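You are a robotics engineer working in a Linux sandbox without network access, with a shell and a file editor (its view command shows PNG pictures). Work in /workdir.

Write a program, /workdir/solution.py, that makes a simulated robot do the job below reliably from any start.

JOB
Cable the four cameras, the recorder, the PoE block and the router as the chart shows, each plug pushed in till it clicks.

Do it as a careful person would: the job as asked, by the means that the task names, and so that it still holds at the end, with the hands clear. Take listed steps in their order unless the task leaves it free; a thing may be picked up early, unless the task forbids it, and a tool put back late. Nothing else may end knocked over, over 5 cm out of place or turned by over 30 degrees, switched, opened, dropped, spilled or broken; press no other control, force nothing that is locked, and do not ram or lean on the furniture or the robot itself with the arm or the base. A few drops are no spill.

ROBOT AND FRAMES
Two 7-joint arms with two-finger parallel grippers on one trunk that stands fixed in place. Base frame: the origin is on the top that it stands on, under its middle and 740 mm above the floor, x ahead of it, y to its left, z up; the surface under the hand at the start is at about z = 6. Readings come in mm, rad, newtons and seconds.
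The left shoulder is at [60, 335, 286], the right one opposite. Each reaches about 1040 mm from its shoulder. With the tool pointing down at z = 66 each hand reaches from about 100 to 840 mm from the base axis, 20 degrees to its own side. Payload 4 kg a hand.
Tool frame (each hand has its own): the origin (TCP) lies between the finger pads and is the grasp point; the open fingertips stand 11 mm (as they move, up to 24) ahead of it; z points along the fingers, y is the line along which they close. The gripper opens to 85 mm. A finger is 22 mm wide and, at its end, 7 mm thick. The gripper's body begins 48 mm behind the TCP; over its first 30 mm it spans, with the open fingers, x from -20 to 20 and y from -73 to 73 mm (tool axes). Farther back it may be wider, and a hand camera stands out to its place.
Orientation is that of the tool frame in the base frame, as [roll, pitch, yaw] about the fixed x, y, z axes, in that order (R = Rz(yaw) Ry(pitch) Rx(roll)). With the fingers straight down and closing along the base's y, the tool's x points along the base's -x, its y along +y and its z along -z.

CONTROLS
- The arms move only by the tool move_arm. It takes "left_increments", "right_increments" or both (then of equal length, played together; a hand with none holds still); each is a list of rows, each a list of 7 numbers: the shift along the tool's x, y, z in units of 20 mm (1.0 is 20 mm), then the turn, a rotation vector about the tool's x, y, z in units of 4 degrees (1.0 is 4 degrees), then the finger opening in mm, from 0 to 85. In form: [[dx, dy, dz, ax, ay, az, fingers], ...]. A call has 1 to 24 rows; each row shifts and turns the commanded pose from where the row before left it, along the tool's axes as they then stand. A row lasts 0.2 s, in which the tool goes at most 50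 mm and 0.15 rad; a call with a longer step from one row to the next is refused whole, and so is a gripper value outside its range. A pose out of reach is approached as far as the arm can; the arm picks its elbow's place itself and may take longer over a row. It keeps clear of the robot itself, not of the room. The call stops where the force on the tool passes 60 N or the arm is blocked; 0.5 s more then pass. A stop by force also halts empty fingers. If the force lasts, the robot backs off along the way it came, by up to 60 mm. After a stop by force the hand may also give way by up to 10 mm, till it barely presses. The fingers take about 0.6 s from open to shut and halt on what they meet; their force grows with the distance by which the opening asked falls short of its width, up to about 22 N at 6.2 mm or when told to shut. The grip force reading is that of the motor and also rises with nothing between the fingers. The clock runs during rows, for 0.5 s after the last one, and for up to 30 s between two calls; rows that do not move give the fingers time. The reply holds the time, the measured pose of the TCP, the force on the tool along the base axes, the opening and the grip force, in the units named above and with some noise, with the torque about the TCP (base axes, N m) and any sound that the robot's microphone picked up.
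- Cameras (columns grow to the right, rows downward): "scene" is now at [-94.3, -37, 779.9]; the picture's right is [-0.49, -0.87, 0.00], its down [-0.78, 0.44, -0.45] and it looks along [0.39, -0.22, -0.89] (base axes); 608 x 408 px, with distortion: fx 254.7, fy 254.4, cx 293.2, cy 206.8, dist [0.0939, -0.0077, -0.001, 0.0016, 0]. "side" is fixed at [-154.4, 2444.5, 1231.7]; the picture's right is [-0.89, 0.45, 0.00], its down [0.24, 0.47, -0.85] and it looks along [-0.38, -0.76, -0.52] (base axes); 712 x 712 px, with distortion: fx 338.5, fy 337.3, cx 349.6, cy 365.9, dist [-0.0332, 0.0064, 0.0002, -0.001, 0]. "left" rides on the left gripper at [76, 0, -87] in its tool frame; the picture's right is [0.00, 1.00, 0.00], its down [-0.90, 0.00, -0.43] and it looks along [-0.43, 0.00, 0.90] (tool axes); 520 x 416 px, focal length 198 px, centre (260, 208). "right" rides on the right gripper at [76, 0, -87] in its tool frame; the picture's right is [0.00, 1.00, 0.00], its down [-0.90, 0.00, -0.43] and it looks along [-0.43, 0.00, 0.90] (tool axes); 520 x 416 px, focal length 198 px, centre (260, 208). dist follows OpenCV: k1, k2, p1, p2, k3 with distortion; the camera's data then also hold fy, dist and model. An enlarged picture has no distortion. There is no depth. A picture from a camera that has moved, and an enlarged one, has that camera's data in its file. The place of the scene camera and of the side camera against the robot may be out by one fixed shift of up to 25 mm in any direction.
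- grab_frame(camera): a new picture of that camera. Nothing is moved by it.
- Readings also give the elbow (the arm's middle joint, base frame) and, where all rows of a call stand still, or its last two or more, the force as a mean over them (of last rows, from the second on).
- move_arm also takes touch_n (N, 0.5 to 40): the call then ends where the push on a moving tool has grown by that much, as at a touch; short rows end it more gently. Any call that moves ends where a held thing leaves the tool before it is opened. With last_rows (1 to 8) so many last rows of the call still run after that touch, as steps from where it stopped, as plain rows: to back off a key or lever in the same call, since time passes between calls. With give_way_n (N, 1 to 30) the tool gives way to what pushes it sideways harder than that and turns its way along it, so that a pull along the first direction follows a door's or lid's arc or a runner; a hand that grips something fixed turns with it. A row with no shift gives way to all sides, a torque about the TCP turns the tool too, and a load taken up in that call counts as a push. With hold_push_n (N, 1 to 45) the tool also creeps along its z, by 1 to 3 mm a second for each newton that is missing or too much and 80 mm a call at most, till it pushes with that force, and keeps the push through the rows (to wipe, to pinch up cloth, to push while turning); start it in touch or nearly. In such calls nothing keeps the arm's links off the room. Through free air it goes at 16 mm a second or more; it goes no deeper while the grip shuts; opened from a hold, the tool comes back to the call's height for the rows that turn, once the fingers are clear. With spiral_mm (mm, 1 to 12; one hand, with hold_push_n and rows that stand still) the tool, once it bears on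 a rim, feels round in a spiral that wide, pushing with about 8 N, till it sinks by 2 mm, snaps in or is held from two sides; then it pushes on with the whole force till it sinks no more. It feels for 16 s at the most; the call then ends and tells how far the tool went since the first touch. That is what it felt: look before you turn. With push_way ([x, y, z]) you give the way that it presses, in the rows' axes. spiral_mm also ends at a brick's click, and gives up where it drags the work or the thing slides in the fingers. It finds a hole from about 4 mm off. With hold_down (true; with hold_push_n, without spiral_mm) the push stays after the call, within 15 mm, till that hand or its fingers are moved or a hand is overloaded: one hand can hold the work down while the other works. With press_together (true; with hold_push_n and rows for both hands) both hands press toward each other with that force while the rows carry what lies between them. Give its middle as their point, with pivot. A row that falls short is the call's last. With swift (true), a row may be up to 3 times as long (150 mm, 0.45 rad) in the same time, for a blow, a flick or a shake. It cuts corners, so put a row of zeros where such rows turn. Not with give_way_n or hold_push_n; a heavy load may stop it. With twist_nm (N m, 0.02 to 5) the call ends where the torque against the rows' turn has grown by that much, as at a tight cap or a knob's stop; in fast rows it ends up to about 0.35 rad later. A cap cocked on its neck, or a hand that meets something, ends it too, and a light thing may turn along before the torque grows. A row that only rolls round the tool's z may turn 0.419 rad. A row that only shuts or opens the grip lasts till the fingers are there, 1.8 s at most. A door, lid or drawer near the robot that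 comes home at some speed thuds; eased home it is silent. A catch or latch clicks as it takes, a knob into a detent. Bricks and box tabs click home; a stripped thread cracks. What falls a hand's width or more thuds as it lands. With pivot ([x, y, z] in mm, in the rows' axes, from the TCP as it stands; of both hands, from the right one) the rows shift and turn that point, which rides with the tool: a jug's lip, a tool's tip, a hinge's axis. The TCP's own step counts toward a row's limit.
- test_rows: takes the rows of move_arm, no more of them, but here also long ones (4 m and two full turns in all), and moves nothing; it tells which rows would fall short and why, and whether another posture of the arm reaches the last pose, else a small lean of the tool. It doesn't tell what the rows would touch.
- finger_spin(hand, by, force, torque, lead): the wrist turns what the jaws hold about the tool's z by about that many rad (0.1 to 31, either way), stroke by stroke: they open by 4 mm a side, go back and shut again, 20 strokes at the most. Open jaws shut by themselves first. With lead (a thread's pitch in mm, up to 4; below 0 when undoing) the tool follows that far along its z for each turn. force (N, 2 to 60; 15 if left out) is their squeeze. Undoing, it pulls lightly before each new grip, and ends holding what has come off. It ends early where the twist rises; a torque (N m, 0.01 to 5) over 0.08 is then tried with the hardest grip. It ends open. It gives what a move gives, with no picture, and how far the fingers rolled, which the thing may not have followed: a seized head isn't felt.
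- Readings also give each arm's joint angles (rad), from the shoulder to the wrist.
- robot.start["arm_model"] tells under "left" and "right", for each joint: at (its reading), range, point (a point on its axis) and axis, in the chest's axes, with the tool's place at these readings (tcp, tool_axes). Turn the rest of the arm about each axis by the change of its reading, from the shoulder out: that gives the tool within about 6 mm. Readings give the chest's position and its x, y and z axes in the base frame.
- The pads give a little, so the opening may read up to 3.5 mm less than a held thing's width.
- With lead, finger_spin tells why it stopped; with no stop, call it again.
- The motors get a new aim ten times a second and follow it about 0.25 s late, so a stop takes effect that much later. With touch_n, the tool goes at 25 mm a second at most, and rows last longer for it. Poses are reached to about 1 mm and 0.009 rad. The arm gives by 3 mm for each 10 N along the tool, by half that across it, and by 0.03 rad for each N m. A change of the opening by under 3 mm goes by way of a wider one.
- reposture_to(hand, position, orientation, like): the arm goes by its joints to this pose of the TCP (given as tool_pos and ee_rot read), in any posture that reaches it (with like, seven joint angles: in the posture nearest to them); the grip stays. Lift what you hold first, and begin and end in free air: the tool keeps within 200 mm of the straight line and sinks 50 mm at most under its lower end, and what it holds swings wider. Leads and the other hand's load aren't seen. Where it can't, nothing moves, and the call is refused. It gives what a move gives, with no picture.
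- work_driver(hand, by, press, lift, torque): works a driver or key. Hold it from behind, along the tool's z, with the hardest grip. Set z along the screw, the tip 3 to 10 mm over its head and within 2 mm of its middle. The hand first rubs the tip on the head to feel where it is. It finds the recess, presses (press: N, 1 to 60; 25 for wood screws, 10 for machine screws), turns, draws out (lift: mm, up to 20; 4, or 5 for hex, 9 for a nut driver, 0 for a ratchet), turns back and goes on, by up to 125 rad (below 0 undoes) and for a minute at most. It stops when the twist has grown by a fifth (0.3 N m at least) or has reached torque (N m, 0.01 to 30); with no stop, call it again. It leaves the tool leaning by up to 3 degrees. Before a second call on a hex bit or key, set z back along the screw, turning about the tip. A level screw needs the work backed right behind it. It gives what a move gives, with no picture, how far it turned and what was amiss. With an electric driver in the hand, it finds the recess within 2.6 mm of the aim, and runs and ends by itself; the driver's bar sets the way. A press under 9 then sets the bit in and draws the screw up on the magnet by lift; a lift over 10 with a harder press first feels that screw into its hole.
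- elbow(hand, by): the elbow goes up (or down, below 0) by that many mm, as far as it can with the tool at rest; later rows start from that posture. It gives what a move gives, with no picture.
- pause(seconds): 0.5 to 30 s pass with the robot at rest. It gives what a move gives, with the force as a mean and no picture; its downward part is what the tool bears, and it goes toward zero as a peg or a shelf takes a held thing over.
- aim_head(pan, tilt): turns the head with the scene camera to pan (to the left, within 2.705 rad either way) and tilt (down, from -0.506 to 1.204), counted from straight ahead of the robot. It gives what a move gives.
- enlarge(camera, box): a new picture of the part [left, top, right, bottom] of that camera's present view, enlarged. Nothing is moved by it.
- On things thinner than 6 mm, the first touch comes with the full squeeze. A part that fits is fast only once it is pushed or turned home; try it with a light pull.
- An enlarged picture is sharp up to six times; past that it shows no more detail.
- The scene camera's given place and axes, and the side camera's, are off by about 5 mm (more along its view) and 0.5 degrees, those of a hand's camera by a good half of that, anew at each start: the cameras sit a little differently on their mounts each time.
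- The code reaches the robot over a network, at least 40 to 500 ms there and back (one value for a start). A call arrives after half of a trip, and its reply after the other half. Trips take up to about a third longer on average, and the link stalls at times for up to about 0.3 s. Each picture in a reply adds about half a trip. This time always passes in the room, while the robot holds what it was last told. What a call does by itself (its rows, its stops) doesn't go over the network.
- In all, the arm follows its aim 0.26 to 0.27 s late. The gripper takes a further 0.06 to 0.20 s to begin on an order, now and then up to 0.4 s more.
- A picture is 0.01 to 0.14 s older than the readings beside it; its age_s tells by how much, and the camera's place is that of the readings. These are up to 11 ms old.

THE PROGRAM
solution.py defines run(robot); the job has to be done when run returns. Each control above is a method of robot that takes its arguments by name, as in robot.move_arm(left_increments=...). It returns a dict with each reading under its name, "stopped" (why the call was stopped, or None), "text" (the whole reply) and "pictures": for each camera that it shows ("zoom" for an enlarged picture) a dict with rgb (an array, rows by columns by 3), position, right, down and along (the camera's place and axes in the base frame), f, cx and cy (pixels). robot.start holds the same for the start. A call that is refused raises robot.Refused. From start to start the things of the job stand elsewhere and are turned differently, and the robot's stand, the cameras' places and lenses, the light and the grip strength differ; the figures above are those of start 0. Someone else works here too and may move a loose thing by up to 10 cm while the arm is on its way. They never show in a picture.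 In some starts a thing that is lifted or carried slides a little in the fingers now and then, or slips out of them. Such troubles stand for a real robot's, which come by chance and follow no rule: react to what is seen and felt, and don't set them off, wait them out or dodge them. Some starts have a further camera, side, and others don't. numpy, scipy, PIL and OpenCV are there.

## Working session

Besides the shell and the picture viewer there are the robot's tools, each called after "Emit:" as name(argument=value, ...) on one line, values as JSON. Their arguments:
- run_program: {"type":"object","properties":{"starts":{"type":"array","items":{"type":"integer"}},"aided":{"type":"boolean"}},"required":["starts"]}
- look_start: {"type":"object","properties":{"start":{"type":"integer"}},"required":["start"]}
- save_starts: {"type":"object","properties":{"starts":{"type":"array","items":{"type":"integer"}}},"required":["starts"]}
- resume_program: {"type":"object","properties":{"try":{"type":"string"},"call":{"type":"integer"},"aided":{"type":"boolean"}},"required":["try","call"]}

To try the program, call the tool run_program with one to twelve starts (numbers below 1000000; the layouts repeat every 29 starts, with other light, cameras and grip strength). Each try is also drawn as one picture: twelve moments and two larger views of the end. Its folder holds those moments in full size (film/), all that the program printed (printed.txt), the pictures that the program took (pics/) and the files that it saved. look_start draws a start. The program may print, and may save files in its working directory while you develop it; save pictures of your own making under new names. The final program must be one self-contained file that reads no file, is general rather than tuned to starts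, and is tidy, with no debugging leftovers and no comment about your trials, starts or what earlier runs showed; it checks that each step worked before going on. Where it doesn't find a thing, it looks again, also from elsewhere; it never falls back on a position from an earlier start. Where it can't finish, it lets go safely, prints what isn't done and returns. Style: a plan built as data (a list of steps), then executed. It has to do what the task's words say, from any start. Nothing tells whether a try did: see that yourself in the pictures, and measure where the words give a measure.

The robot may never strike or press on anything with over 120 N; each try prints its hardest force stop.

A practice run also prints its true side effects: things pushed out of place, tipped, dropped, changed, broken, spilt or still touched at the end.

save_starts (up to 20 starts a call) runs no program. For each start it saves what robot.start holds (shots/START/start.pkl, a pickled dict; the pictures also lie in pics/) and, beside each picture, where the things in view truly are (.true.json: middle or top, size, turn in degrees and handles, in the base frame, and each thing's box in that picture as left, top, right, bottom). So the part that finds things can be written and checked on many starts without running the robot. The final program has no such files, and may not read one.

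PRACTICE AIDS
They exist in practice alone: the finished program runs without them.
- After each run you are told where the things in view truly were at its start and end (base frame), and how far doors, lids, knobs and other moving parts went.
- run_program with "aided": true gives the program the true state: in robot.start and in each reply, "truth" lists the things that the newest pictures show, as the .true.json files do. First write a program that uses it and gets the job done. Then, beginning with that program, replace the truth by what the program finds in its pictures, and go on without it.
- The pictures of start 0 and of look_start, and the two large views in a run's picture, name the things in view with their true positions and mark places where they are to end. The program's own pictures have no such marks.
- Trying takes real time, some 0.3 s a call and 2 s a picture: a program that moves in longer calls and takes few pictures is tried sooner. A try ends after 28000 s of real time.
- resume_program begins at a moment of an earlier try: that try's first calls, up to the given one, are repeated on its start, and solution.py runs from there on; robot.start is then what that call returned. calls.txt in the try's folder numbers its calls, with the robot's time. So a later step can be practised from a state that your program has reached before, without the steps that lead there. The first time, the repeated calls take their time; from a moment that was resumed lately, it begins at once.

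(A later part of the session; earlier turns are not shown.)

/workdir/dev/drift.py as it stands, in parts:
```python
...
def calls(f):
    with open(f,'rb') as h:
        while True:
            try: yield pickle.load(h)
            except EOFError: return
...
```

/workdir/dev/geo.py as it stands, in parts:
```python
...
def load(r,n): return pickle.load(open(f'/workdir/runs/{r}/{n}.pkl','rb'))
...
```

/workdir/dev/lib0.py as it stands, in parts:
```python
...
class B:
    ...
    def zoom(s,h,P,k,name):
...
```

Emit:
run_program(starts=[64803,60404,36533,77436,62845,8082,49655,30618,19633,46309,55395,24079])

```text
start 64803: the program ran to its end; ended at 1992 s after 908 calls; force stops 0; side effects: none; picture: runs/047_start64803/film.png
truly, at the start (base frame, mm): white patch lead middle [149.0, 10.0, 5.0]; first white patch plug middle [255.0, -3.0, 5.0], turned -123.0 degrees; second white patch plug middle [203.0, -82.0, 5.0], turned -124.0 degrees; red patch lead middle [198.0, -241.0, 3.0]; first red patch plug middle [293.0, -194.0, 5.0], turned -89.0 degrees; second red patch plug middle [295.0, -286.0, 5.0], turned -89.0 degrees; orange patch lead middle [159.0, 219.0, 3.0]; first orange patch plug middle [265.0, 231.0, 5.0], turned -109.0 degrees; second orange patch plug middle [235.0, 144.0, 5.0], turned -109.0 degrees; black patch lead middle [104.0, -451.0, 3.0]; first black patch plug middle [198.0, -400.0, 5.0], turned -87.0 degrees; purple patch lead middle [186.0, -83.0, 3.0]; first purple patch plug middle [289.0, -54.0, 5.0], turned -100.0 degrees; second purple patch plug middle [273.0, -144.0, 5.0], turned -100.0 degrees; pink patch lead middle [166.0, -408.0, 5.0]; first pink patch plug middle [243.0, -333.0, 5.0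], turned -71.0 degrees
truly, at the end (base frame, mm): white patch lead middle [271.0, 104.0, 9.0]; first white patch plug middle [355.0, 207.0, 14.0], turned -90.0 degrees; second white patch plug middle [355.0, 3.0, 16.0], turned -90.0 degrees; red patch lead middle [278.0, 36.0, 11.0]; first red patch plug middle [389.0, 91.0, 20.0], turned -84.0 degrees; second red patch plug middle [355.0, -29.0, 16.0], turned -90.0 degrees; orange patch lead middle [290.0, 25.0, 7.0]; first orange patch plug middle [402.0, 111.0, 11.0], turned -81.0 degrees; second orange patch plug middle [355.0, -61.0, 16.0], turned -90.0 degrees; black patch lead middle [259.0, -193.0, 10.0]; first black patch plug middle [355.0, -157.0, 16.0], turned -90.0 degrees; second black patch plug middle [355.0, -229.0, 16.0], turned -90.0 degrees; purple patch lead middle [260.0, -312.0, 9.0]; first purple patch plug middle [355.0, -261.0, 16.0], turned -90.0 degrees; second purple patch plug middle [355.0, -363.0, 16.0], turned -90.0 degrees; pink patch lead middle [261.0, -464.0, 9.0]
218 s: the orange lead is in recorder PoE 3
366 s: the orange lead is in camera C
441 s: the white lead is in recorder PoE 1
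488 s: the white lead is in camera A
594 s: the red lead is in recorder PoE 2
640 s: the fingers did not shut on the thing as they should
730 s: the opening of camera B does not show
939 s: the plug did not click
1048 s: the opening of camera B does not show
1106 s: a cable was caught on its way
1410 s: the red lead is in camera B
1499 s: the purple lead is in PoE block uplink
1537 s: the purple lead is in router 2
1704 s: the black lead is in router 1
1747 s: the black lead is in recorder LAN
1915 s: the pink lead is in camera D
1962 s: the pink lead is in PoE block 1
all plugs are in

start 60404: the program ran to its end; ended at 1265 s after 542 calls; force stops 0; side effects: none; picture: runs/047_start60404/film.png
truly, at the start (base frame, mm): white patch lead middle [273.0, -9.0, 3.0]; first white patch plug middle [371.0, 33.0, 5.0], turned -92.0 degrees; second white patch plug middle [367.0, -59.0, 5.0], turned -92.0 degrees; red patch lead middle [202.0, -150.0, 5.0]; first red patch plug middle [304.0, -119.0, 5.0], turned -99.0 degrees; second red patch plug middle [290.0, -210.0, 5.0], turned -99.0 degrees; orange patch lead middle [293.0, 268.0, 3.0]; first orange patch plug middle [398.0, 287.0, 5.0], turned -105.0 degrees; second orange patch plug middle [374.0, 199.0, 5.0], turned -105.0 degrees; black patch lead middle [191.0, -385.0, 3.0]; first black patch plug middle [296.0, -406.0, 5.0], turned -127.0 degrees; second black patch plug middle [241.0, -480.0, 5.0], turned -127.0 degrees; purple patch lead middle [218.0, 31.0, 5.0]; first purple patch plug middle [309.0, 87.0, 5.0], turned -84.0 degrees; second purple patch plug middle [319.0, -3.0, 5.0], turned -83.0 degrees; pink patch lead middle [225.0, -194.0, 3.0]
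truly, at the end (base frame, mm): white patch lead middle [321.0, 155.0, 9.0]; first white patch plug middle [405.0, 257.0, 14.0], turned -90.0 degrees; second white patch plug middle [405.0, 53.0, 16.0], turned -90.0 degrees; red patch lead middle [320.0, 89.0, 11.0]; first red patch plug middle [422.0, 158.0, 10.0], turned -84.0 degrees; second red patch plug middle [405.0, 21.0, 16.0], turned -90.0 degrees; orange patch lead middle [322.0, 51.0, 7.0]; first orange patch plug middle [428.0, 117.0, 9.0], turned -80.0 degrees; second orange patch plug middle [405.0, -11.0, 16.0], turned -90.0 degrees; black patch lead middle [309.0, -143.0, 10.0]; first black patch plug middle [405.0, -107.0, 16.0], turned -90.0 degrees; second black patch plug middle [405.0, -179.0, 16.0], turned -90.0 degrees; purple patch lead middle [310.0, -262.0, 9.0]; first purple patch plug middle [405.0, -211.0, 16.0], turned -90.0 degrees; second purple patch plug middle [405.0, -313.0, 16.0], turned -90.0 degrees; pink patch lead middle [311.0, -414.0, 9.0]
218 s: the purple lead is in router 2
257 s: the purple lead is in PoE block uplink
358 s: the orange lead is in recorder PoE 3
501 s: the orange lead is in camera C
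593 s: the white lead is in camera A
652 s: the white lead is in recorder PoE 1
802 s: the red lead is in recorder PoE 2
910 s: the red lead is in camera B
1016 s: the black lead is in router 1
1069 s: the black lead is in recorder LAN
1185 s: the pink lead is in camera D
1222 s: the pink lead is in PoE block 1
all plugs are in

start 36533: the program ran to its end; ended at 1243 s after 587 calls; force stops 0; side effects: none; picture: runs/047_start36533/film.png
truly, at the start (base frame, mm): white patch lead middle [259.0, -1.0, 3.0]; first white patch plug middle [356.0, 43.0, 5.0], turned -92.0 degrees; second white patch plug middle [354.0, -49.0, 5.0], turned -91.0 degrees; red patch lead middle [262.0, -156.0, 3.0]; first red patch plug middle [366.0, -133.0, 5.0], turned -103.0 degrees; second red patch plug middle [345.0, -222.0, 5.0], turned -103.0 degrees; orange patch lead middle [222.0, 199.0, 3.0]; first orange patch plug middle [283.0, 287.0, 5.0], turned -61.0 degrees; second orange patch plug middle [329.0, 207.0, 5.0], turned -60.0 degrees; black patch lead middle [170.0, -428.0, 3.0]; first black patch plug middle [276.0, -414.0, 5.0], turned -108.0 degrees; second black patch plug middle [247.0, -502.0, 5.0], turned -108.0 degrees; purple patch lead middle [209.0, -32.0, 5.0]; first purple patch plug middle [307.0, 11.0, 5.0], turned -92.0 degrees; second purple patch plug middle [303.0, -82.0, 5.0], turned -92.0 degrees; pink patch lead middle [248.0, -323.0, 3.0]
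truly, at the end (base frame, mm): white patch lead middle [321.0, 155.0, 10.0]; first white patch plug middle [405.0, 257.0, 14.0], turned -90.0 degrees; second white patch plug middle [405.0, 53.0, 16.0], turned -90.0 degrees; red patch lead middle [318.0, 88.0, 13.0]; first red patch plug middle [418.0, 155.0, 13.0], turned -88.0 degrees; second red patch plug middle [405.0, 21.0, 16.0], turned -90.0 degrees; orange patch lead middle [308.0, 42.0, 8.0]; first orange patch plug middle [401.0, 103.0, 9.0], turned -88.0 degrees; second orange patch plug middle [405.0, -11.0, 16.0], turned -90.0 degrees; black patch lead middle [309.0, -143.0, 10.0]; first black patch plug middle [405.0, -107.0, 16.0], turned -90.0 degrees; second black patch plug middle [405.0, -179.0, 16.0], turned -90.0 degrees; purple patch lead middle [310.0, -262.0, 9.0]; first purple patch plug middle [405.0, -211.0, 16.0], turned -90.0 degrees; second purple patch plug middle [405.0, -313.0, 16.0], turned -90.0 degrees; pink patch lead middle [311.0, -414.0, 9.0]
182 s: the orange lead is in recorder PoE 3
314 s: the orange lead is in camera C
389 s: the white lead is in camera A
422 s: the white lead is in recorder PoE 1
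500 s: the red lead is in recorder PoE 2
634 s: the plug did not click
644 s: a cable was caught on its way
772 s: the red lead is in camera B
852 s: the purple lead is in PoE block uplink
888 s: the purple lead is in router 2
1009 s: the black lead is in router 1
1057 s: the black lead is in recorder LAN
1140 s: the pink lead is in PoE block 1
1197 s: the pink lead is in camera D
all plugs are in

start 77436: the program ran to its end; ended at 1110 s after 502 calls; force stops 0; side effects: none; picture: runs/047_start77436/film.png
truly, at the start (base frame, mm): white patch lead middle [226.0, -86.0, 3.0]; first white patch plug middle [324.0, -44.0, 5.0], turned -92.0 degrees; second white patch plug middle [321.0, -135.0, 5.0], turned -92.0 degrees; red patch lead middle [225.0, -362.0, 3.0]; first red patch plug middle [320.0, -313.0, 5.0], turned -89.0 degrees; second red patch plug middle [323.0, -405.0, 5.0], turned -88.0 degrees; orange patch lead middle [159.0, 145.0, 3.0]; first orange patch plug middle [259.0, 182.0, 5.0], turned -95.0 degrees; second orange patch plug middle [251.0, 90.0, 5.0], turned -95.0 degrees; black patch lead middle [243.0, -585.0, 3.0]; first black patch plug middle [330.0, -523.0, 5.0], turned -80.0 degrees; second black patch plug middle [346.0, -614.0, 5.0], turned -80.0 degrees; purple patch lead middle [183.0, -199.0, 3.0]; first purple patch plug middle [289.0, -188.0, 5.0], turned -110.0 degrees; second purple patch plug middle [258.0, -275.0, 5.0], turned -109.0 degrees; pink patch lead middle [175.0, -413.0, 5.0]
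truly, at the end (base frame, mm): white patch lead middle [271.0, 55.0, 9.0]; first white patch plug middle [355.0, 157.0, 14.0], turned -90.0 degrees; second white patch plug middle [355.0, -47.0, 16.0], turned -90.0 degrees; red patch lead middle [264.0, -15.0, 10.0]; first red patch plug middle [360.0, 58.0, 10.0], turned -80.0 degrees; second red patch plug middle [355.0, -79.0, 16.0], turned -90.0 degrees; orange patch lead middle [272.0, -51.0, 7.0]; first orange patch plug middle [378.0, 13.0, 9.0], turned -80.0 degrees; second orange patch plug middle [355.0, -111.0, 16.0], turned -90.0 degrees; black patch lead middle [259.0, -243.0, 10.0]; first black patch plug middle [355.0, -207.0, 16.0], turned -90.0 degrees; second black patch plug middle [355.0, -279.0, 16.0], turned -90.0 degrees; purple patch lead middle [260.0, -362.0, 9.0]; first purple patch plug middle [355.0, -311.0, 16.0], turned -90.0 degrees; second purple patch plug middle [355.0, -413.0, 16.0], turned -90.0 degrees; pink patch lead middle [261.0, -514.0, 9.0]
215 s: the orange lead is in recorder PoE 3
350 s: the orange lead is in camera C
430 s: the white lead is in camera A
466 s: the white lead is in recorder PoE 1
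552 s: the pink lead is in camera D
592 s: the pink lead is in PoE block 1
695 s: the red lead is in recorder PoE 2
809 s: the red lead is in camera B
908 s: the purple lead is in router 2
952 s: the purple lead is in PoE block uplink
1044 s: the black lead is in recorder LAN
1085 s: the black lead is in router 1
all plugs are in

start 62845: the program ran to its end; ended at 1275 s after 570 calls; force stops 0; side effects: none; picture: runs/047_start62845/film.png
truly, at the start (base frame, mm): white patch lead middle [255.0, 98.0, 5.0]; first white patch plug middle [356.0, 143.0, 5.0], turned -91.0 degrees; second white patch plug middle [345.0, 38.0, 7.0], turned -97.0 degrees; red patch lead middle [202.0, -191.0, 3.0]; first red patch plug middle [297.0, -143.0, 5.0], turned -89.0 degrees; second red patch plug middle [299.0, -235.0, 5.0], turned -89.0 degrees; orange patch lead middle [220.0, 286.0, 3.0]; first orange patch plug middle [325.0, 268.0, 5.0], turned -125.0 degrees; second orange patch plug middle [272.0, 192.0, 5.0], turned -125.0 degrees; black patch lead middle [181.0, -443.0, 3.0]; first black patch plug middle [284.0, -415.0, 5.0], turned -101.0 degrees; second black patch plug middle [267.0, -506.0, 5.0], turned -100.0 degrees; purple patch lead middle [225.0, 9.0, 5.0]; first purple patch plug middle [326.0, -3.0, 5.0], turned -125.0 degrees; second purple patch plug middle [286.0, -81.0, 5.0], turned -122.0 degrees; pink patch lead middle [242.0, -324.0, 3.0]
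truly, at the end (base frame, mm): white patch lead middle [321.0, 155.0, 9.0]; first white patch plug middle [405.0, 257.0, 14.0], turned -90.0 degrees; second white patch plug middle [405.0, 53.0, 16.0], turned -90.0 degrees; red patch lead middle [323.0, 89.0, 10.0]; first red patch plug middle [429.0, 149.0, 9.0], turned -89.0 degrees; second red patch plug middle [405.0, 21.0, 16.0], turned -90.0 degrees; orange patch lead middle [318.0, 46.0, 7.0]; first orange patch plug middle [421.0, 103.0, 9.0], turned -87.0 degrees; second orange patch plug middle [405.0, -11.0, 16.0], turned -90.0 degrees; black patch lead middle [309.0, -143.0, 10.0]; first black patch plug middle [405.0, -107.0, 16.0], turned -90.0 degrees; second black patch plug middle [405.0, -179.0, 16.0], turned -90.0 degrees; purple patch lead middle [310.0, -262.0, 9.0]; first purple patch plug middle [405.0, -211.0, 16.0], turned -90.0 degrees; second purple patch plug middle [405.0, -313.0, 16.0], turned -90.0 degrees; pink patch lead middle [311.0, -414.0, 9.0]
225 s: the orange lead is in recorder PoE 3
431 s: the orange lead is in camera C
519 s: the white lead is in recorder PoE 1
575 s: the white lead is in camera A
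671 s: the red lead is in recorder PoE 2
781 s: the red lead is in camera B
871 s: the purple lead is in PoE block uplink
909 s: the purple lead is in router 2
1019 s: the black lead is in router 1
1075 s: the black lead is in recorder LAN
1161 s: the pink lead is in PoE block 1
1223 s: the pink lead is in camera D
all plugs are in

start 8082: the program ran to its end; ended at 1208 s after 529 calls; force stops 0; side effects: none; picture: runs/047_start8082/film.png
truly, at the start (base frame, mm): white patch lead middle [205.0, 63.0, 3.0]; first white patch plug middle [302.0, 107.0, 5.0], turned -92.0 degrees; second white patch plug middle [300.0, 15.0, 5.0], turned -91.0 degrees; red patch lead middle [251.0, -158.0, 3.0]; first red patch plug middle [357.0, -146.0, 5.0], turned -109.0 degrees; second red patch plug middle [327.0, -233.0, 5.0], turned -109.0 degrees; orange patch lead middle [219.0, 199.0, 3.0]; first orange patch plug middle [319.0, 236.0, 5.0], turned -96.0 degrees; second orange patch plug middle [310.0, 144.0, 5.0], turned -95.0 degrees; black patch lead middle [186.0, -520.0, 3.0]; first black patch plug middle [287.0, -486.0, 5.0], turned -97.0 degrees; second black patch plug middle [276.0, -577.0, 5.0], turned -97.0 degrees; purple patch lead middle [229.0, -48.0, 5.0]; first purple patch plug middle [336.0, -61.0, 5.0], turned -123.0 degrees; second purple patch plug middle [281.0, -144.0, 5.0], turned -126.0 degrees; pink patch lead middle [195.0, -366.0, 3.0]
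truly, at the end (base frame, mm): white patch lead middle [321.0, 106.0, 8.0]; first white patch plug middle [405.0, 207.0, 14.0], turned -90.0 degrees; second white patch plug middle [405.0, 3.0, 16.0], turned -90.0 degrees; red patch lead middle [314.0, 38.0, 10.0]; first red patch plug middle [410.0, 108.0, 10.0], turned -87.0 degrees; second red patch plug middle [405.0, -29.0, 16.0], turned -90.0 degrees; orange patch lead middle [326.0, 5.0, 7.0]; first orange patch plug middle [435.0, 70.0, 10.0], turned -82.0 degrees; second orange patch plug middle [405.0, -61.0, 16.0], turned -90.0 degrees; black patch lead middle [309.0, -193.0, 10.0]; first black patch plug middle [405.0, -157.0, 16.0], turned -90.0 degrees; second black patch plug middle [405.0, -229.0, 16.0], turned -90.0 degrees; purple patch lead middle [310.0, -312.0, 9.0]; first purple patch plug middle [405.0, -261.0, 16.0], turned -90.0 degrees; second purple patch plug middle [405.0, -363.0, 16.0], turned -90.0 degrees; pink patch lead middle [311.0, -464.0, 9.0]
230 s: the purple lead is in router 2
272 s: the purple lead is in PoE block uplink
381 s: the orange lead is in recorder PoE 3
510 s: the orange lead is in camera C
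600 s: the white lead is in camera A
661 s: the white lead is in recorder PoE 1
745 s: the red lead is in recorder PoE 2
868 s: the red lead is in camera B
983 s: the black lead is in router 1
1028 s: the black lead is in recorder LAN
1115 s: the pink lead is in PoE block 1
1168 s: the pink lead is in camera D
all plugs are in

start 49655: the program ran to its end; ended at 1265 s after 527 calls; force stops 0; side effects: none; picture: runs/047_start49655/film.png
truly, at the start (base frame, mm): white patch lead middle [248.0, 20.0, 3.0]; first white patch plug middle [351.0, 55.0, 5.0], turned -95.0 degrees; second white patch plug middle [336.0, -33.0, 5.0], turned -94.0 degrees; red patch lead middle [275.0, -160.0, 5.0]; first red patch plug middle [378.0, -132.0, 5.0], turned -101.0 degrees; second red patch plug middle [360.0, -228.0, 5.0], turned -103.0 degrees; orange patch lead middle [202.0, 232.0, 3.0]; first orange patch plug middle [285.0, 299.0, 5.0], turned -77.0 degrees; second orange patch plug middle [307.0, 210.0, 5.0], turned -76.0 degrees; black patch lead middle [299.0, -465.0, 3.0]; first black patch plug middle [404.0, -445.0, 5.0], turned -105.0 degrees; second black patch plug middle [380.0, -534.0, 5.0], turned -105.0 degrees; purple patch lead middle [247.0, 66.0, 5.0]; first purple patch plug middle [350.0, 93.0, 5.0], turned -101.0 degrees; second purple patch plug middle [333.0, 3.0, 5.0], turned -101.0 degrees; pink patch lead middle [192.0, -192.0, 3.0]
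truly, at the end (base frame, mm): white patch lead middle [321.0, 155.0, 9.0]; first white patch plug middle [405.0, 257.0, 14.0], turned -90.0 degrees; second white patch plug middle [405.0, 53.0, 16.0], turned -90.0 degrees; red patch lead middle [324.0, 90.0, 11.0]; first red patch plug middle [430.0, 147.0, 10.0], turned -92.0 degrees; second red patch plug middle [405.0, 21.0, 16.0], turned -90.0 degrees; orange patch lead middle [321.0, 54.0, 8.0]; first orange patch plug middle [426.0, 111.0, 10.0], turned -89.0 degrees; second orange patch plug middle [405.0, -11.0, 16.0], turned -90.0 degrees; black patch lead middle [309.0, -143.0, 10.0]; first black patch plug middle [405.0, -107.0, 16.0], turned -90.0 degrees; second black patch plug middle [405.0, -179.0, 16.0], turned -90.0 degrees; purple patch lead middle [310.0, -262.0, 9.0]; first purple patch plug middle [405.0, -211.0, 16.0], turned -90.0 degrees; second purple patch plug middle [405.0, -313.0, 16.0], turned -90.0 degrees; pink patch lead middle [311.0, -414.0, 9.0]
231 s: the purple lead is in router 2
273 s: the purple lead is in PoE block uplink
353 s: the orange lead is in recorder PoE 3
492 s: the orange lead is in camera C
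575 s: the white lead is in camera A
617 s: the white lead is in recorder PoE 1
764 s: the red lead is in recorder PoE 2
890 s: the red lead is in camera B
1003 s: the pink lead is in PoE block 1
1061 s: the pink lead is in camera D
1169 s: the black lead is in recorder LAN
1212 s: the black lead is in router 1
all plugs are in

start 30618: the program ran to its end; ended at 1210 s after 502 calls; force stops 0; side effects: none; picture: runs/047_start30618/film.png
truly, at the start (base frame, mm): white patch lead middle [203.0, 107.0, 3.0]; first white patch plug middle [298.0, 155.0, 5.0], turned -89.0 degrees; second white patch plug middle [300.0, 63.0, 5.0], turned -89.0 degrees; red patch lead middle [189.0, -78.0, 3.0]; first red patch plug middle [286.0, -34.0, 5.0], turned -91.0 degrees; second red patch plug middle [284.0, -126.0, 5.0], turned -91.0 degrees; orange patch lead middle [219.0, 356.0, 3.0]; first orange patch plug middle [316.0, 400.0, 5.0], turned -91.0 degrees; second orange patch plug middle [314.0, 308.0, 5.0], turned -91.0 degrees; black patch lead middle [209.0, -391.0, 3.0]; first black patch plug middle [292.0, -324.0, 5.0], turned -77.0 degrees; second black patch plug middle [313.0, -413.0, 5.0], turned -77.0 degrees; purple patch lead middle [220.0, 49.0, 5.0]; first purple patch plug middle [312.0, 104.0, 5.0], turned -85.0 degrees; second purple patch plug middle [318.0, 12.0, 5.0], turned -84.0 degrees; first pink patch plug middle [276.0, -160.0, 5.0], turned -102.0 degrees
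truly, at the end (base frame, mm): white patch lead middle [321.0, 255.0, 9.0]; first white patch plug middle [405.0, 357.0, 14.0], turned -90.0 degrees; second white patch plug middle [405.0, 153.0, 16.0], turned -90.0 degrees; red patch lead middle [322.0, 188.0, 11.0]; first red patch plug middle [428.0, 248.0, 10.0], turned -89.0 degrees; second red patch plug middle [405.0, 121.0, 16.0], turned -90.0 degrees; orange patch lead middle [321.0, 153.0, 7.0]; first orange patch plug middle [425.0, 214.0, 10.0], turned -89.0 degrees; second orange patch plug middle [405.0, 89.0, 16.0], turned -90.0 degrees; black patch lead middle [309.0, -43.0, 10.0]; second black patch plug middle [405.0, -79.0, 16.0], turned -90.0 degrees; purple patch lead middle [310.0, -162.0, 9.0]; first purple patch plug middle [405.0, -111.0, 16.0], turned -90.0 degrees; second purple patch plug middle [405.0, -213.0, 16.0], turned -90.0 degrees; pink patch lead middle [311.0, -314.0, 9.0]; first pink patch plug middle [405.0, -251.0, 16.0], turned -90.0 degrees
218 s: the orange lead is in recorder PoE 3
360 s: the orange lead is in camera C
463 s: the white lead is in camera A
513 s: the white lead is in recorder PoE 1
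604 s: the red lead is in recorder PoE 2
750 s: the red lead is in camera B
823 s: the purple lead is in PoE block uplink
858 s: the purple lead is in router 2
995 s: the black lead is in router 1
1037 s: the black lead is in recorder LAN
1116 s: the pink lead is in PoE block 1
1160 s: the pink lead is in camera D
all plugs are in

start 19633: the program ran to its end; ended at 1339 s after 642 calls; force stops 0; side effects: none; picture: runs/047_start19633/film.png
truly, at the start (base frame, mm): white patch lead middle [246.0, 79.0, 3.0]; first white patch plug middle [341.0, 128.0, 5.0], turned -88.0 degrees; second white patch plug middle [344.0, 36.0, 5.0], turned -88.0 degrees; red patch lead middle [193.0, -157.0, 4.0]; first red patch plug middle [294.0, -128.0, 5.0], turned -100.0 degrees; second red patch plug middle [281.0, -215.0, 12.0], turned -98.0 degrees; orange patch lead middle [152.0, 144.0, 5.0]; first orange patch plug middle [245.0, 199.0, 5.0], turned -84.0 degrees; second orange patch plug middle [252.0, 105.0, 5.0], turned -85.0 degrees; black patch lead middle [238.0, -410.0, 3.0]; first black patch plug middle [343.0, -423.0, 5.0], turned -123.0 degrees; second black patch plug middle [294.0, -501.0, 5.0], turned -123.0 degrees; purple patch lead middle [226.0, -43.0, 3.0]; first purple patch plug middle [327.0, -11.0, 5.0], turned -98.0 degrees; second purple patch plug middle [314.0, -102.0, 5.0], turned -98.0 degrees; pink patch lead middle [221.0, -271.0, 3.0]
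truly, at the end (base frame, mm): white patch lead middle [321.0, 155.0, 8.0]; first white patch plug middle [405.0, 257.0, 14.0], turned -90.0 degrees; second white patch plug middle [405.0, 53.0, 16.0], turned -90.0 degrees; red patch lead middle [318.0, 89.0, 11.0]; first red patch plug middle [418.0, 157.0, 10.0], turned -86.0 degrees; second red patch plug middle [405.0, 21.0, 16.0], turned -90.0 degrees; orange patch lead middle [322.0, 51.0, 9.0]; first orange patch plug middle [428.0, 114.0, 10.0], turned -82.0 degrees; second orange patch plug middle [405.0, -11.0, 16.0], turned -90.0 degrees; black patch lead middle [309.0, -143.0, 10.0]; first black patch plug middle [405.0, -107.0, 16.0], turned -90.0 degrees; second black patch plug middle [405.0, -179.0, 16.0], turned -90.0 degrees; purple patch lead middle [310.0, -262.0, 9.0]; first purple patch plug middle [405.0, -211.0, 16.0], turned -90.0 degrees; second purple patch plug middle [405.0, -313.0, 16.0], turned -90.0 degrees; pink patch lead middle [311.0, -414.0, 9.0]
162 s: the white lead is in camera A
194 s: the white lead is in recorder PoE 1
268 s: the orange lead is in recorder PoE 3
316 s: the left hand lost what it held
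400 s: the orange lead is in camera C
487 s: the pink lead is in camera D
501 s: something lay in the fingers' way
680 s: something lay in the fingers' way
852 s: the red lead is in recorder PoE 2
913 s: the left hand lost what it held
994 s: the red lead is in camera B
1074 s: the purple lead is in PoE block uplink
1109 s: the purple lead is in router 2
1226 s: the black lead is in router 1
1258 s: the black lead is in recorder LAN
1298 s: the pink lead is in PoE block 1
all plugs are in

start 46309: the program ran to its end; ended at 1073 s after 527 calls; force stops 0; side effects: none; picture: runs/047_start46309/film.png
truly, at the start (base frame, mm): white patch lead middle [190.0, 60.0, 3.0]; first white patch plug middle [273.0, 127.0, 5.0], turned -77.0 degrees; second white patch plug middle [294.0, 37.0, 5.0], turned -77.0 degrees; red patch lead middle [221.0, -117.0, 3.0]; first red patch plug middle [310.0, -58.0, 5.0], turned -82.0 degrees; second red patch plug middle [322.0, -149.0, 5.0], turned -82.0 degrees; orange patch lead middle [337.0, 329.0, 3.0]; first orange patch plug middle [443.0, 315.0, 5.0], turned -124.0 degrees; second orange patch plug middle [392.0, 238.0, 5.0], turned -123.0 degrees; black patch lead middle [264.0, -418.0, 3.0]; first black patch plug middle [370.0, -436.0, 5.0], turned -125.0 degrees; second black patch plug middle [315.0, -510.0, 5.0], turned -124.0 degrees; purple patch lead middle [265.0, 16.0, 5.0]; first purple patch plug middle [336.0, 96.0, 5.0], turned -68.0 degrees; second purple patch plug middle [371.0, 10.0, 5.0], turned -68.0 degrees; pink patch lead middle [224.0, -333.0, 5.0]
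truly, at the end (base frame, mm): white patch lead middle [321.0, 155.0, 9.0]; first white patch plug middle [405.0, 257.0, 14.0], turned -90.0 degrees; second white patch plug middle [405.0, 53.0, 16.0], turned -90.0 degrees; red patch lead middle [319.0, 89.0, 11.0]; first red patch plug middle [420.0, 155.0, 10.0], turned -87.0 degrees; second red patch plug middle [405.0, 21.0, 16.0], turned -90.0 degrees; orange patch lead middle [323.0, 52.0, 7.0]; first orange patch plug middle [429.0, 115.0, 9.0], turned -82.0 degrees; second orange patch plug middle [405.0, -11.0, 16.0], turned -90.0 degrees; black patch lead middle [309.0, -143.0, 10.0]; first black patch plug middle [405.0, -107.0, 16.0], turned -90.0 degrees; second black patch plug middle [405.0, -179.0, 16.0], turned -90.0 degrees; purple patch lead middle [310.0, -262.0, 9.0]; first purple patch plug middle [405.0, -211.0, 16.0], turned -90.0 degrees; second purple patch plug middle [405.0, -313.0, 16.0], turned -90.0 degrees; pink patch lead middle [311.0, -414.0, 9.0]
199 s: the purple lead is in PoE block uplink
232 s: the purple lead is in router 2
327 s: the orange lead is in recorder PoE 3
457 s: the orange lead is in camera C
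534 s: the white lead is in recorder PoE 1
578 s: the white lead is in camera A
668 s: the red lead is in recorder PoE 2
782 s: the red lead is in camera B
889 s: the black lead is in router 1
921 s: the black lead is in recorder LAN
993 s: the pink lead is in PoE block 1
1030 s: the pink lead is in camera D
all plugs are in

start 55395: the program ran to its end; ended at 1138 s after 562 calls; force stops 0; side effects: none; picture: runs/047_start55395/film.png
truly, at the start (base frame, mm): white patch lead middle [113.0, 5.0, 4.0]; first white patch plug middle [209.0, -68.0, 9.0], turned -151.0 degrees; second white patch plug middle [70.0, -102.0, 5.0], turned -175.0 degrees; red patch lead middle [119.0, -171.0, 3.0]; first red patch plug middle [212.0, -151.0, 5.0], turned -103.0 degrees; second red patch plug middle [215.0, -194.0, 5.0], turned -79.0 degrees; orange patch lead middle [264.0, 86.0, 3.0]; first orange patch plug middle [364.0, 124.0, 5.0], turned -95.0 degrees; second orange patch plug middle [357.0, 33.0, 5.0], turned -95.0 degrees; black patch lead middle [150.0, -450.0, 3.0]; first black patch plug middle [225.0, -375.0, 5.0], turned -71.0 degrees; second black patch plug middle [256.0, -462.0, 5.0], turned -71.0 degrees; purple patch lead middle [253.0, -51.0, 3.0]; first purple patch plug middle [360.0, -38.0, 5.0], turned -108.0 degrees; second purple patch plug middle [329.0, -125.0, 5.0], turned -108.0 degrees; pink patch lead middle [255.0, -263.0, 3.0]
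truly, at the end (base frame, mm): white patch lead middle [321.0, 105.0, 9.0]; first white patch plug middle [405.0, 207.0, 14.0], turned -90.0 degrees; second white patch plug middle [405.0, 3.0, 16.0], turned -90.0 degrees; red patch lead middle [318.0, 35.0, 12.0]; first red patch plug middle [419.0, 101.0, 11.0], turned -84.0 degrees; second red patch plug middle [405.0, -29.0, 16.0], turned -90.0 degrees; orange patch lead middle [321.0, 1.0, 8.0]; first orange patch plug middle [426.0, 54.0, 9.0], turned -93.0 degrees; second orange patch plug middle [405.0, -61.0, 16.0], turned -90.0 degrees; black patch lead middle [309.0, -193.0, 11.0]; first black patch plug middle [405.0, -157.0, 16.0], turned -90.0 degrees; second black patch plug middle [405.0, -229.0, 16.0], turned -90.0 degrees; purple patch lead middle [310.0, -312.0, 9.0]; first purple patch plug middle [405.0, -261.0, 16.0], turned -90.0 degrees; second purple patch plug middle [405.0, -363.0, 16.0], turned -90.0 degrees; pink patch lead middle [311.0, -464.0, 8.0]
191 s: the purple lead is in router 2
232 s: the purple lead is in PoE block uplink
300 s: the orange lead is in recorder PoE 3
435 s: the orange lead is in camera C
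525 s: the white lead is in camera A
560 s: the white lead is in recorder PoE 1
647 s: the red lead is in recorder PoE 2
773 s: the red lead is in camera B
885 s: the black lead is in router 1
922 s: the black plug does not sit well in the fingers
974 s: the black lead is in recorder LAN
1060 s: the pink lead is in camera D
1111 s: the pink lead is in PoE block 1
all plugs are in

start 24079: the program ran to its end; ended at 1337 s after 495 calls; force stops 0; side effects: none; picture: runs/047_start24079/film.png
truly, at the start (base frame, mm): white patch lead middle [273.0, 188.0, 3.0]; first white patch plug middle [365.0, 242.0, 5.0], turned -85.0 degrees; second white patch plug middle [373.0, 150.0, 5.0], turned -85.0 degrees; red patch lead middle [202.0, -42.0, 3.0]; first red patch plug middle [308.0, -32.0, 5.0], turned -110.0 degrees; second red patch plug middle [276.0, -118.0, 5.0], turned -110.0 degrees; orange patch lead middle [142.0, 206.0, 4.0]; first orange patch plug middle [204.0, 294.0, 5.0], turned -61.0 degrees; second orange patch plug middle [248.0, 212.0, 5.0], turned -61.0 degrees; black patch lead middle [186.0, -328.0, 3.0]; first black patch plug middle [291.0, -306.0, 5.0], turned -104.0 degrees; second black patch plug middle [269.0, -395.0, 5.0], turned -104.0 degrees; purple patch lead middle [238.0, 89.0, 3.0]; first purple patch plug middle [343.0, 105.0, 5.0], turned -107.0 degrees; second purple patch plug middle [316.0, 17.0, 5.0], turned -107.0 degrees; pink patch lead middle [277.0, -214.0, 3.0]
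truly, at the end (base frame, mm): white patch lead middle [321.0, 255.0, 8.0]; first white patch plug middle [405.0, 357.0, 14.0], turned -90.0 degrees; second white patch plug middle [405.0, 153.0, 16.0], turned -90.0 degrees; red patch lead middle [324.0, 189.0, 11.0]; first red patch plug middle [430.0, 253.0, 10.0], turned -88.0 degrees; second red patch plug middle [405.0, 121.0, 16.0], turned -90.0 degrees; orange patch lead middle [324.0, 150.0, 9.0]; first orange patch plug middle [432.0, 214.0, 10.0], turned -81.0 degrees; second orange patch plug middle [405.0, 89.0, 16.0], turned -90.0 degrees; black patch lead middle [309.0, -43.0, 10.0]; second black patch plug middle [405.0, -79.0, 16.0], turned -90.0 degrees; purple patch lead middle [310.0, -162.0, 9.0]; first purple patch plug middle [405.0, -111.0, 16.0], turned -90.0 degrees; second purple patch plug middle [405.0, -213.0, 16.0], turned -90.0 degrees; pink patch lead middle [311.0, -314.0, 9.0]; first pink patch plug middle [405.0, -251.0, 16.0], turned -90.0 degrees
243 s: the white lead is in recorder PoE 1
290 s: the white lead is in camera A
381 s: the orange lead is in recorder PoE 3
554 s: the orange lead is in camera C
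677 s: the red lead is in recorder PoE 2
821 s: the red lead is in camera B
900 s: the purple lead is in PoE block uplink
940 s: the purple lead is in router 2
1109 s: the black lead is in router 1
1161 s: the black lead is in recorder LAN
1239 s: the pink lead is in PoE block 1
1287 s: the pink lead is in camera D
all plugs are in
```

```bash
cd /workdir && ls runs/047_start64803 && ls runs/047_start64803/pics | tail -8 && ls runs/047_start64803/film && cat $(ls runs/047_start64803/pics/*.json | tail -1) | head -c 600; tail -5 runs/047_start64803/printed.txt
```

```text
calls.txt
film
film.png
pics
printed.txt
solution.py
952_zoom.json
952_zoom.png
961_zoom.json
961_zoom.png
969_zoom.json
969_zoom.png
971_zoom.json
971_zoom.png
00_0s.png
01_45s.png
02_92s.png
03_154s.png
04_274s.png
05_423s.png
06_694s.png
07_864s.png
08_1069s.png
09_1317s.png
10_1621s.png
11_1992s.png
{"position": [204.1, 113.8, 375.8], "right": [-0.0012, 1.0, -0.0017], "down": [0.9009, 0.0019, 0.434], "along": [0.434, -0.001, -0.9008], "f": 388.9, "cx": 259.0, "cy": 355.2, "age_s": 0.043}1704 s: the black lead is in router 1
1747 s: the black lead is in recorder LAN
1915 s: the pink lead is in camera D
1962 s: the pink lead is in PoE block 1
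all plugs are in
```

View /workdir/runs/047_start64803/film.png

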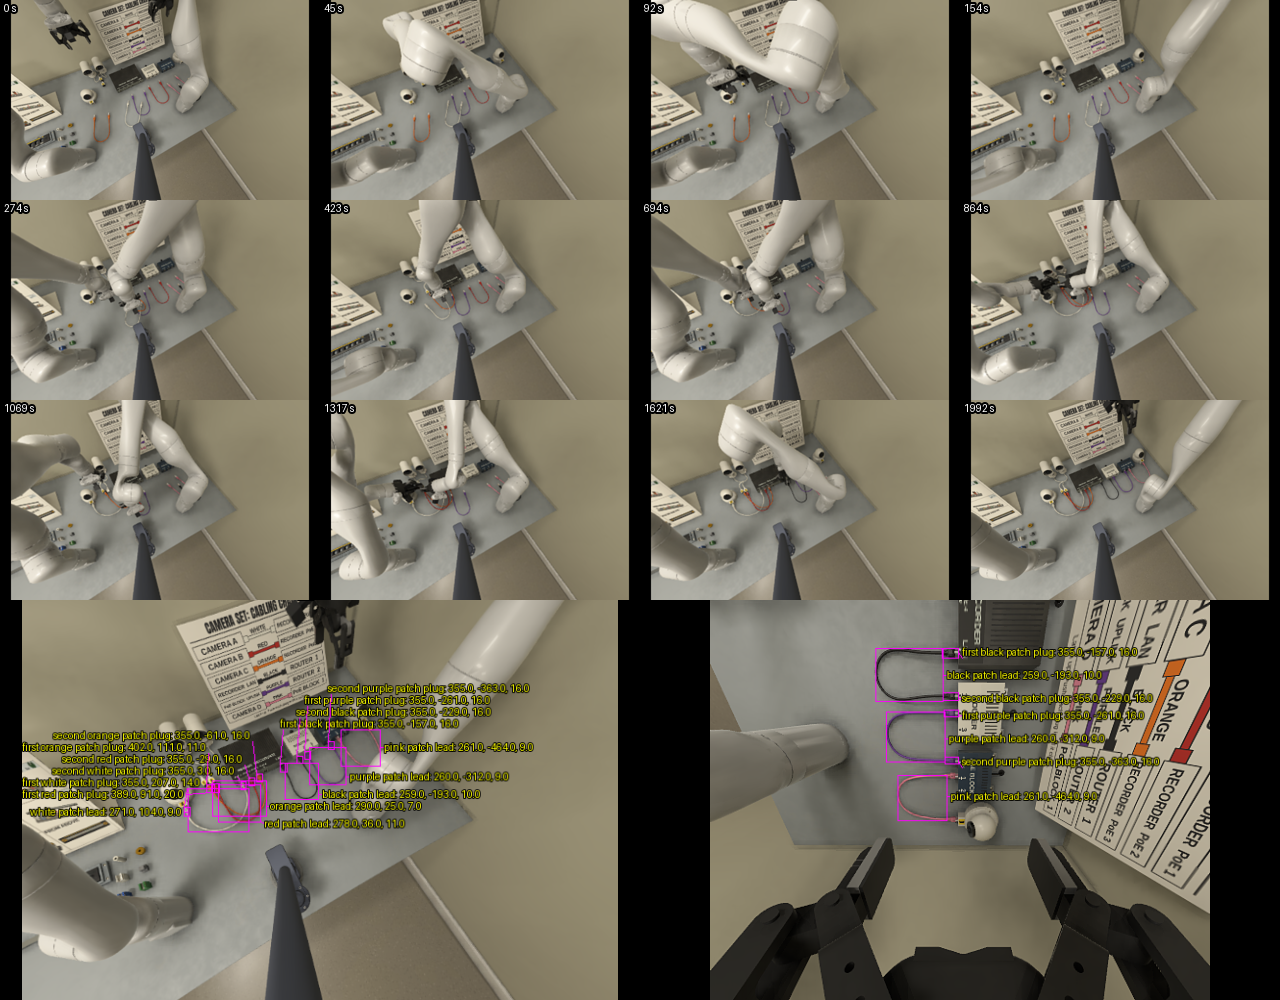

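```bash
cd /workdir && cat > dev/ends.py <<'E'
import sys,glob,json,numpy as np,cv2
run=sys.argv[1]; items=[a.split(':') for a in sys.argv[2:]]
def plan(f,x,y,z,g):
    c=json.load(open(f[:-3]+'json')); im=cv2.imread(f)
    X,Y=np.meshgrid(np.arange(x[1],x[0],-g),np.arange(y[1],y[0],-g),indexing='ij'); P=np.stack([X,Y,0*X+z],-1)-c['position']
    d=P@c['along']; return cv2.remap(im,(P@c['right']/d*c['f']+c['cx']).astype('f'),(P@c['down']/d*c['f']+c['cy']).astype('f'),cv2.INTER_CUBIC)
A,B=[],[]
for s,x,y in items:
    x,y=float(x),float(y); fs=sorted(glob.glob(f'runs/{run}_start{s}/pics/*.png'),key=lambda f:int(f.split('/')[-1].split('_')[0]))
    a=plan(fs[-1],(x-45,x+115),(y+30,y+190),14,0.5); b=plan(fs[-3],(x-50,x+30),(y-555,y-345),18,0.5)
    for i in a,b: cv2.putText(i,s,(3,14),0,0.5,(0,255,255),1)
    A.append(a);B.append(b)
cv2.imwrite('v/a.png',np.vstack([np.hstack(A[i:i+4]) for i in range(0,12,4)]))
cv2.imwrite('v/b.png',np.vstack([np.hstack(B[i:i+3]) for i in range(0,12,3)]))
E
python3 dev/ends.py 047 64803:365:3 60404:415:53 36533:415:53 77436:365:-47 62845:415:53 8082:415:3 49655:415:53 30618:415:153 19633:415:53 46309:415:53 55395:415:3 24079:415:153
```

```text
(no output)
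```

View /workdir/v/a.png

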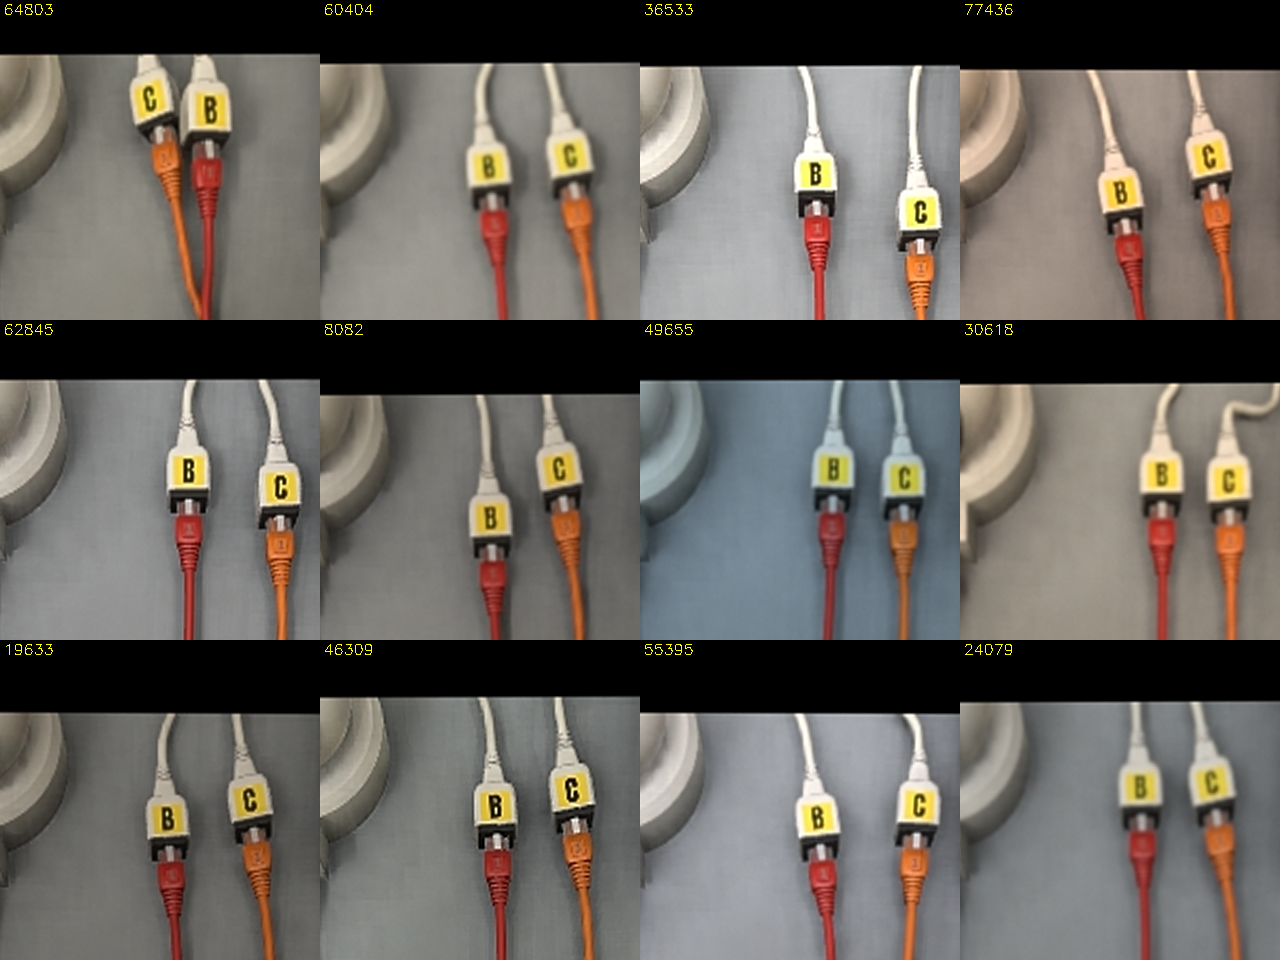

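View /workdir/v/b.png

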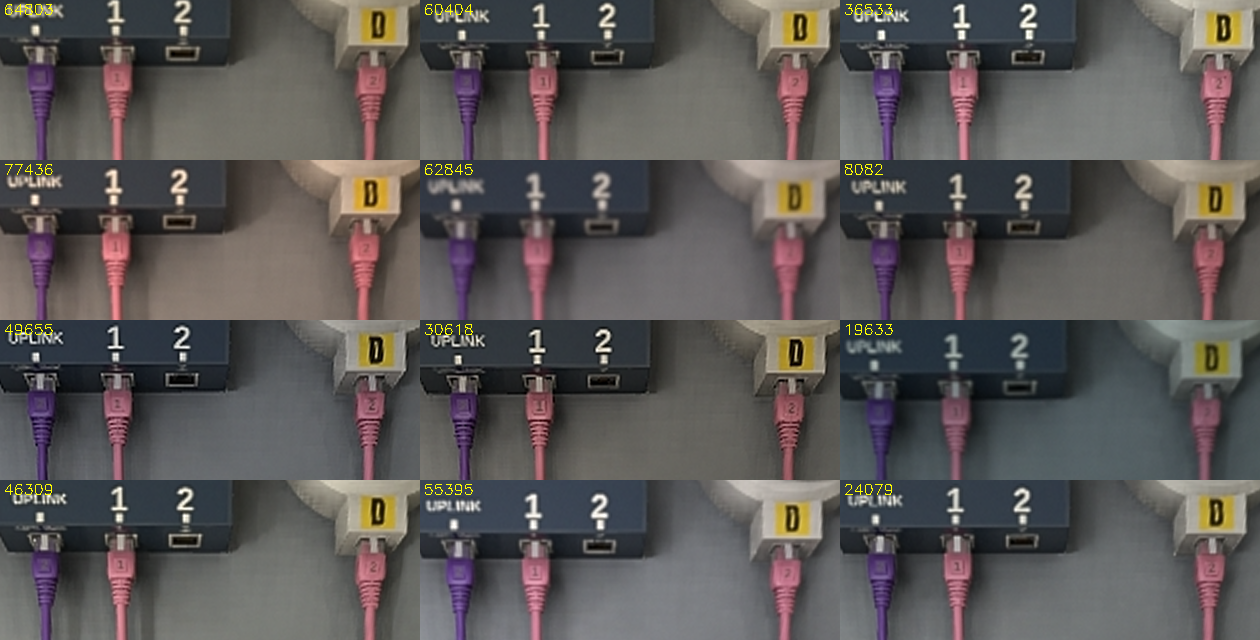

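```bash
cd /workdir; sed -n '300,304p' runs/047_start64803/calls.txt | cut -c1-200; grep -il thud runs/047_*/*.txt; cat > dev/at.py <<'E'
import sys,glob,re,numpy as np,cv2
out,cols,sc=sys.argv[1],int(sys.argv[2]),float(sys.argv[3]); ims=[]
for a in sys.argv[4:]:
    d,t0,t1=a.split(':'); d='runs/'+d
    T={int(l.split()[0]):float(l.split()[1]) for l in open(d+'/calls.txt') if re.match(r'\s*\d+ [\d.]+ s',l)}
    for f in sorted(glob.glob(d+'/pics/*zoom.png'),key=lambda f:int(f.split('/')[-1].split('_')[0])):
        n=int(f.split('/')[-1].split('_')[0])
        if float(t0)<=T.get(n,-1)<=float(t1):
            im=cv2.resize(cv2.imread(f),(int(520*sc),int(416*sc)),interpolation=cv2.INTER_AREA); cv2.putText(im,f'{d[14:]} #{n} {T[n]:.0f}s',(3,13),0,0.42,(0,255,255),1); ims.append(im)
print(len(ims)); ims+=[0*ims[0]]*(-len(ims)%cols)
cv2.imwrite(out,np.vstack([np.hstack(ims[i:i+cols]) for i in range(0,len(ims),cols)]))
E
python3 dev/at.py v/a.png 5 0.55 047_start64803:600:950; python3 dev/at.py v/b.png 3 0.8 047_start30618:1161:1300 047_start24079:1288:1400; tail -3 runs/047_start64803/calls.txt; grep -c enlarge runs/047_start64803/calls.txt
```

```text
300 641.8 s move_arm
301 647.5 s move_arm
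302 647.7 s enlarge
303 650.2 s move_arm
304 650.3 s enlarge
23
9
906 1989.0 s move_arm
907 1990.0 s reposture_to
908 1992.1 s move_arm
135
```

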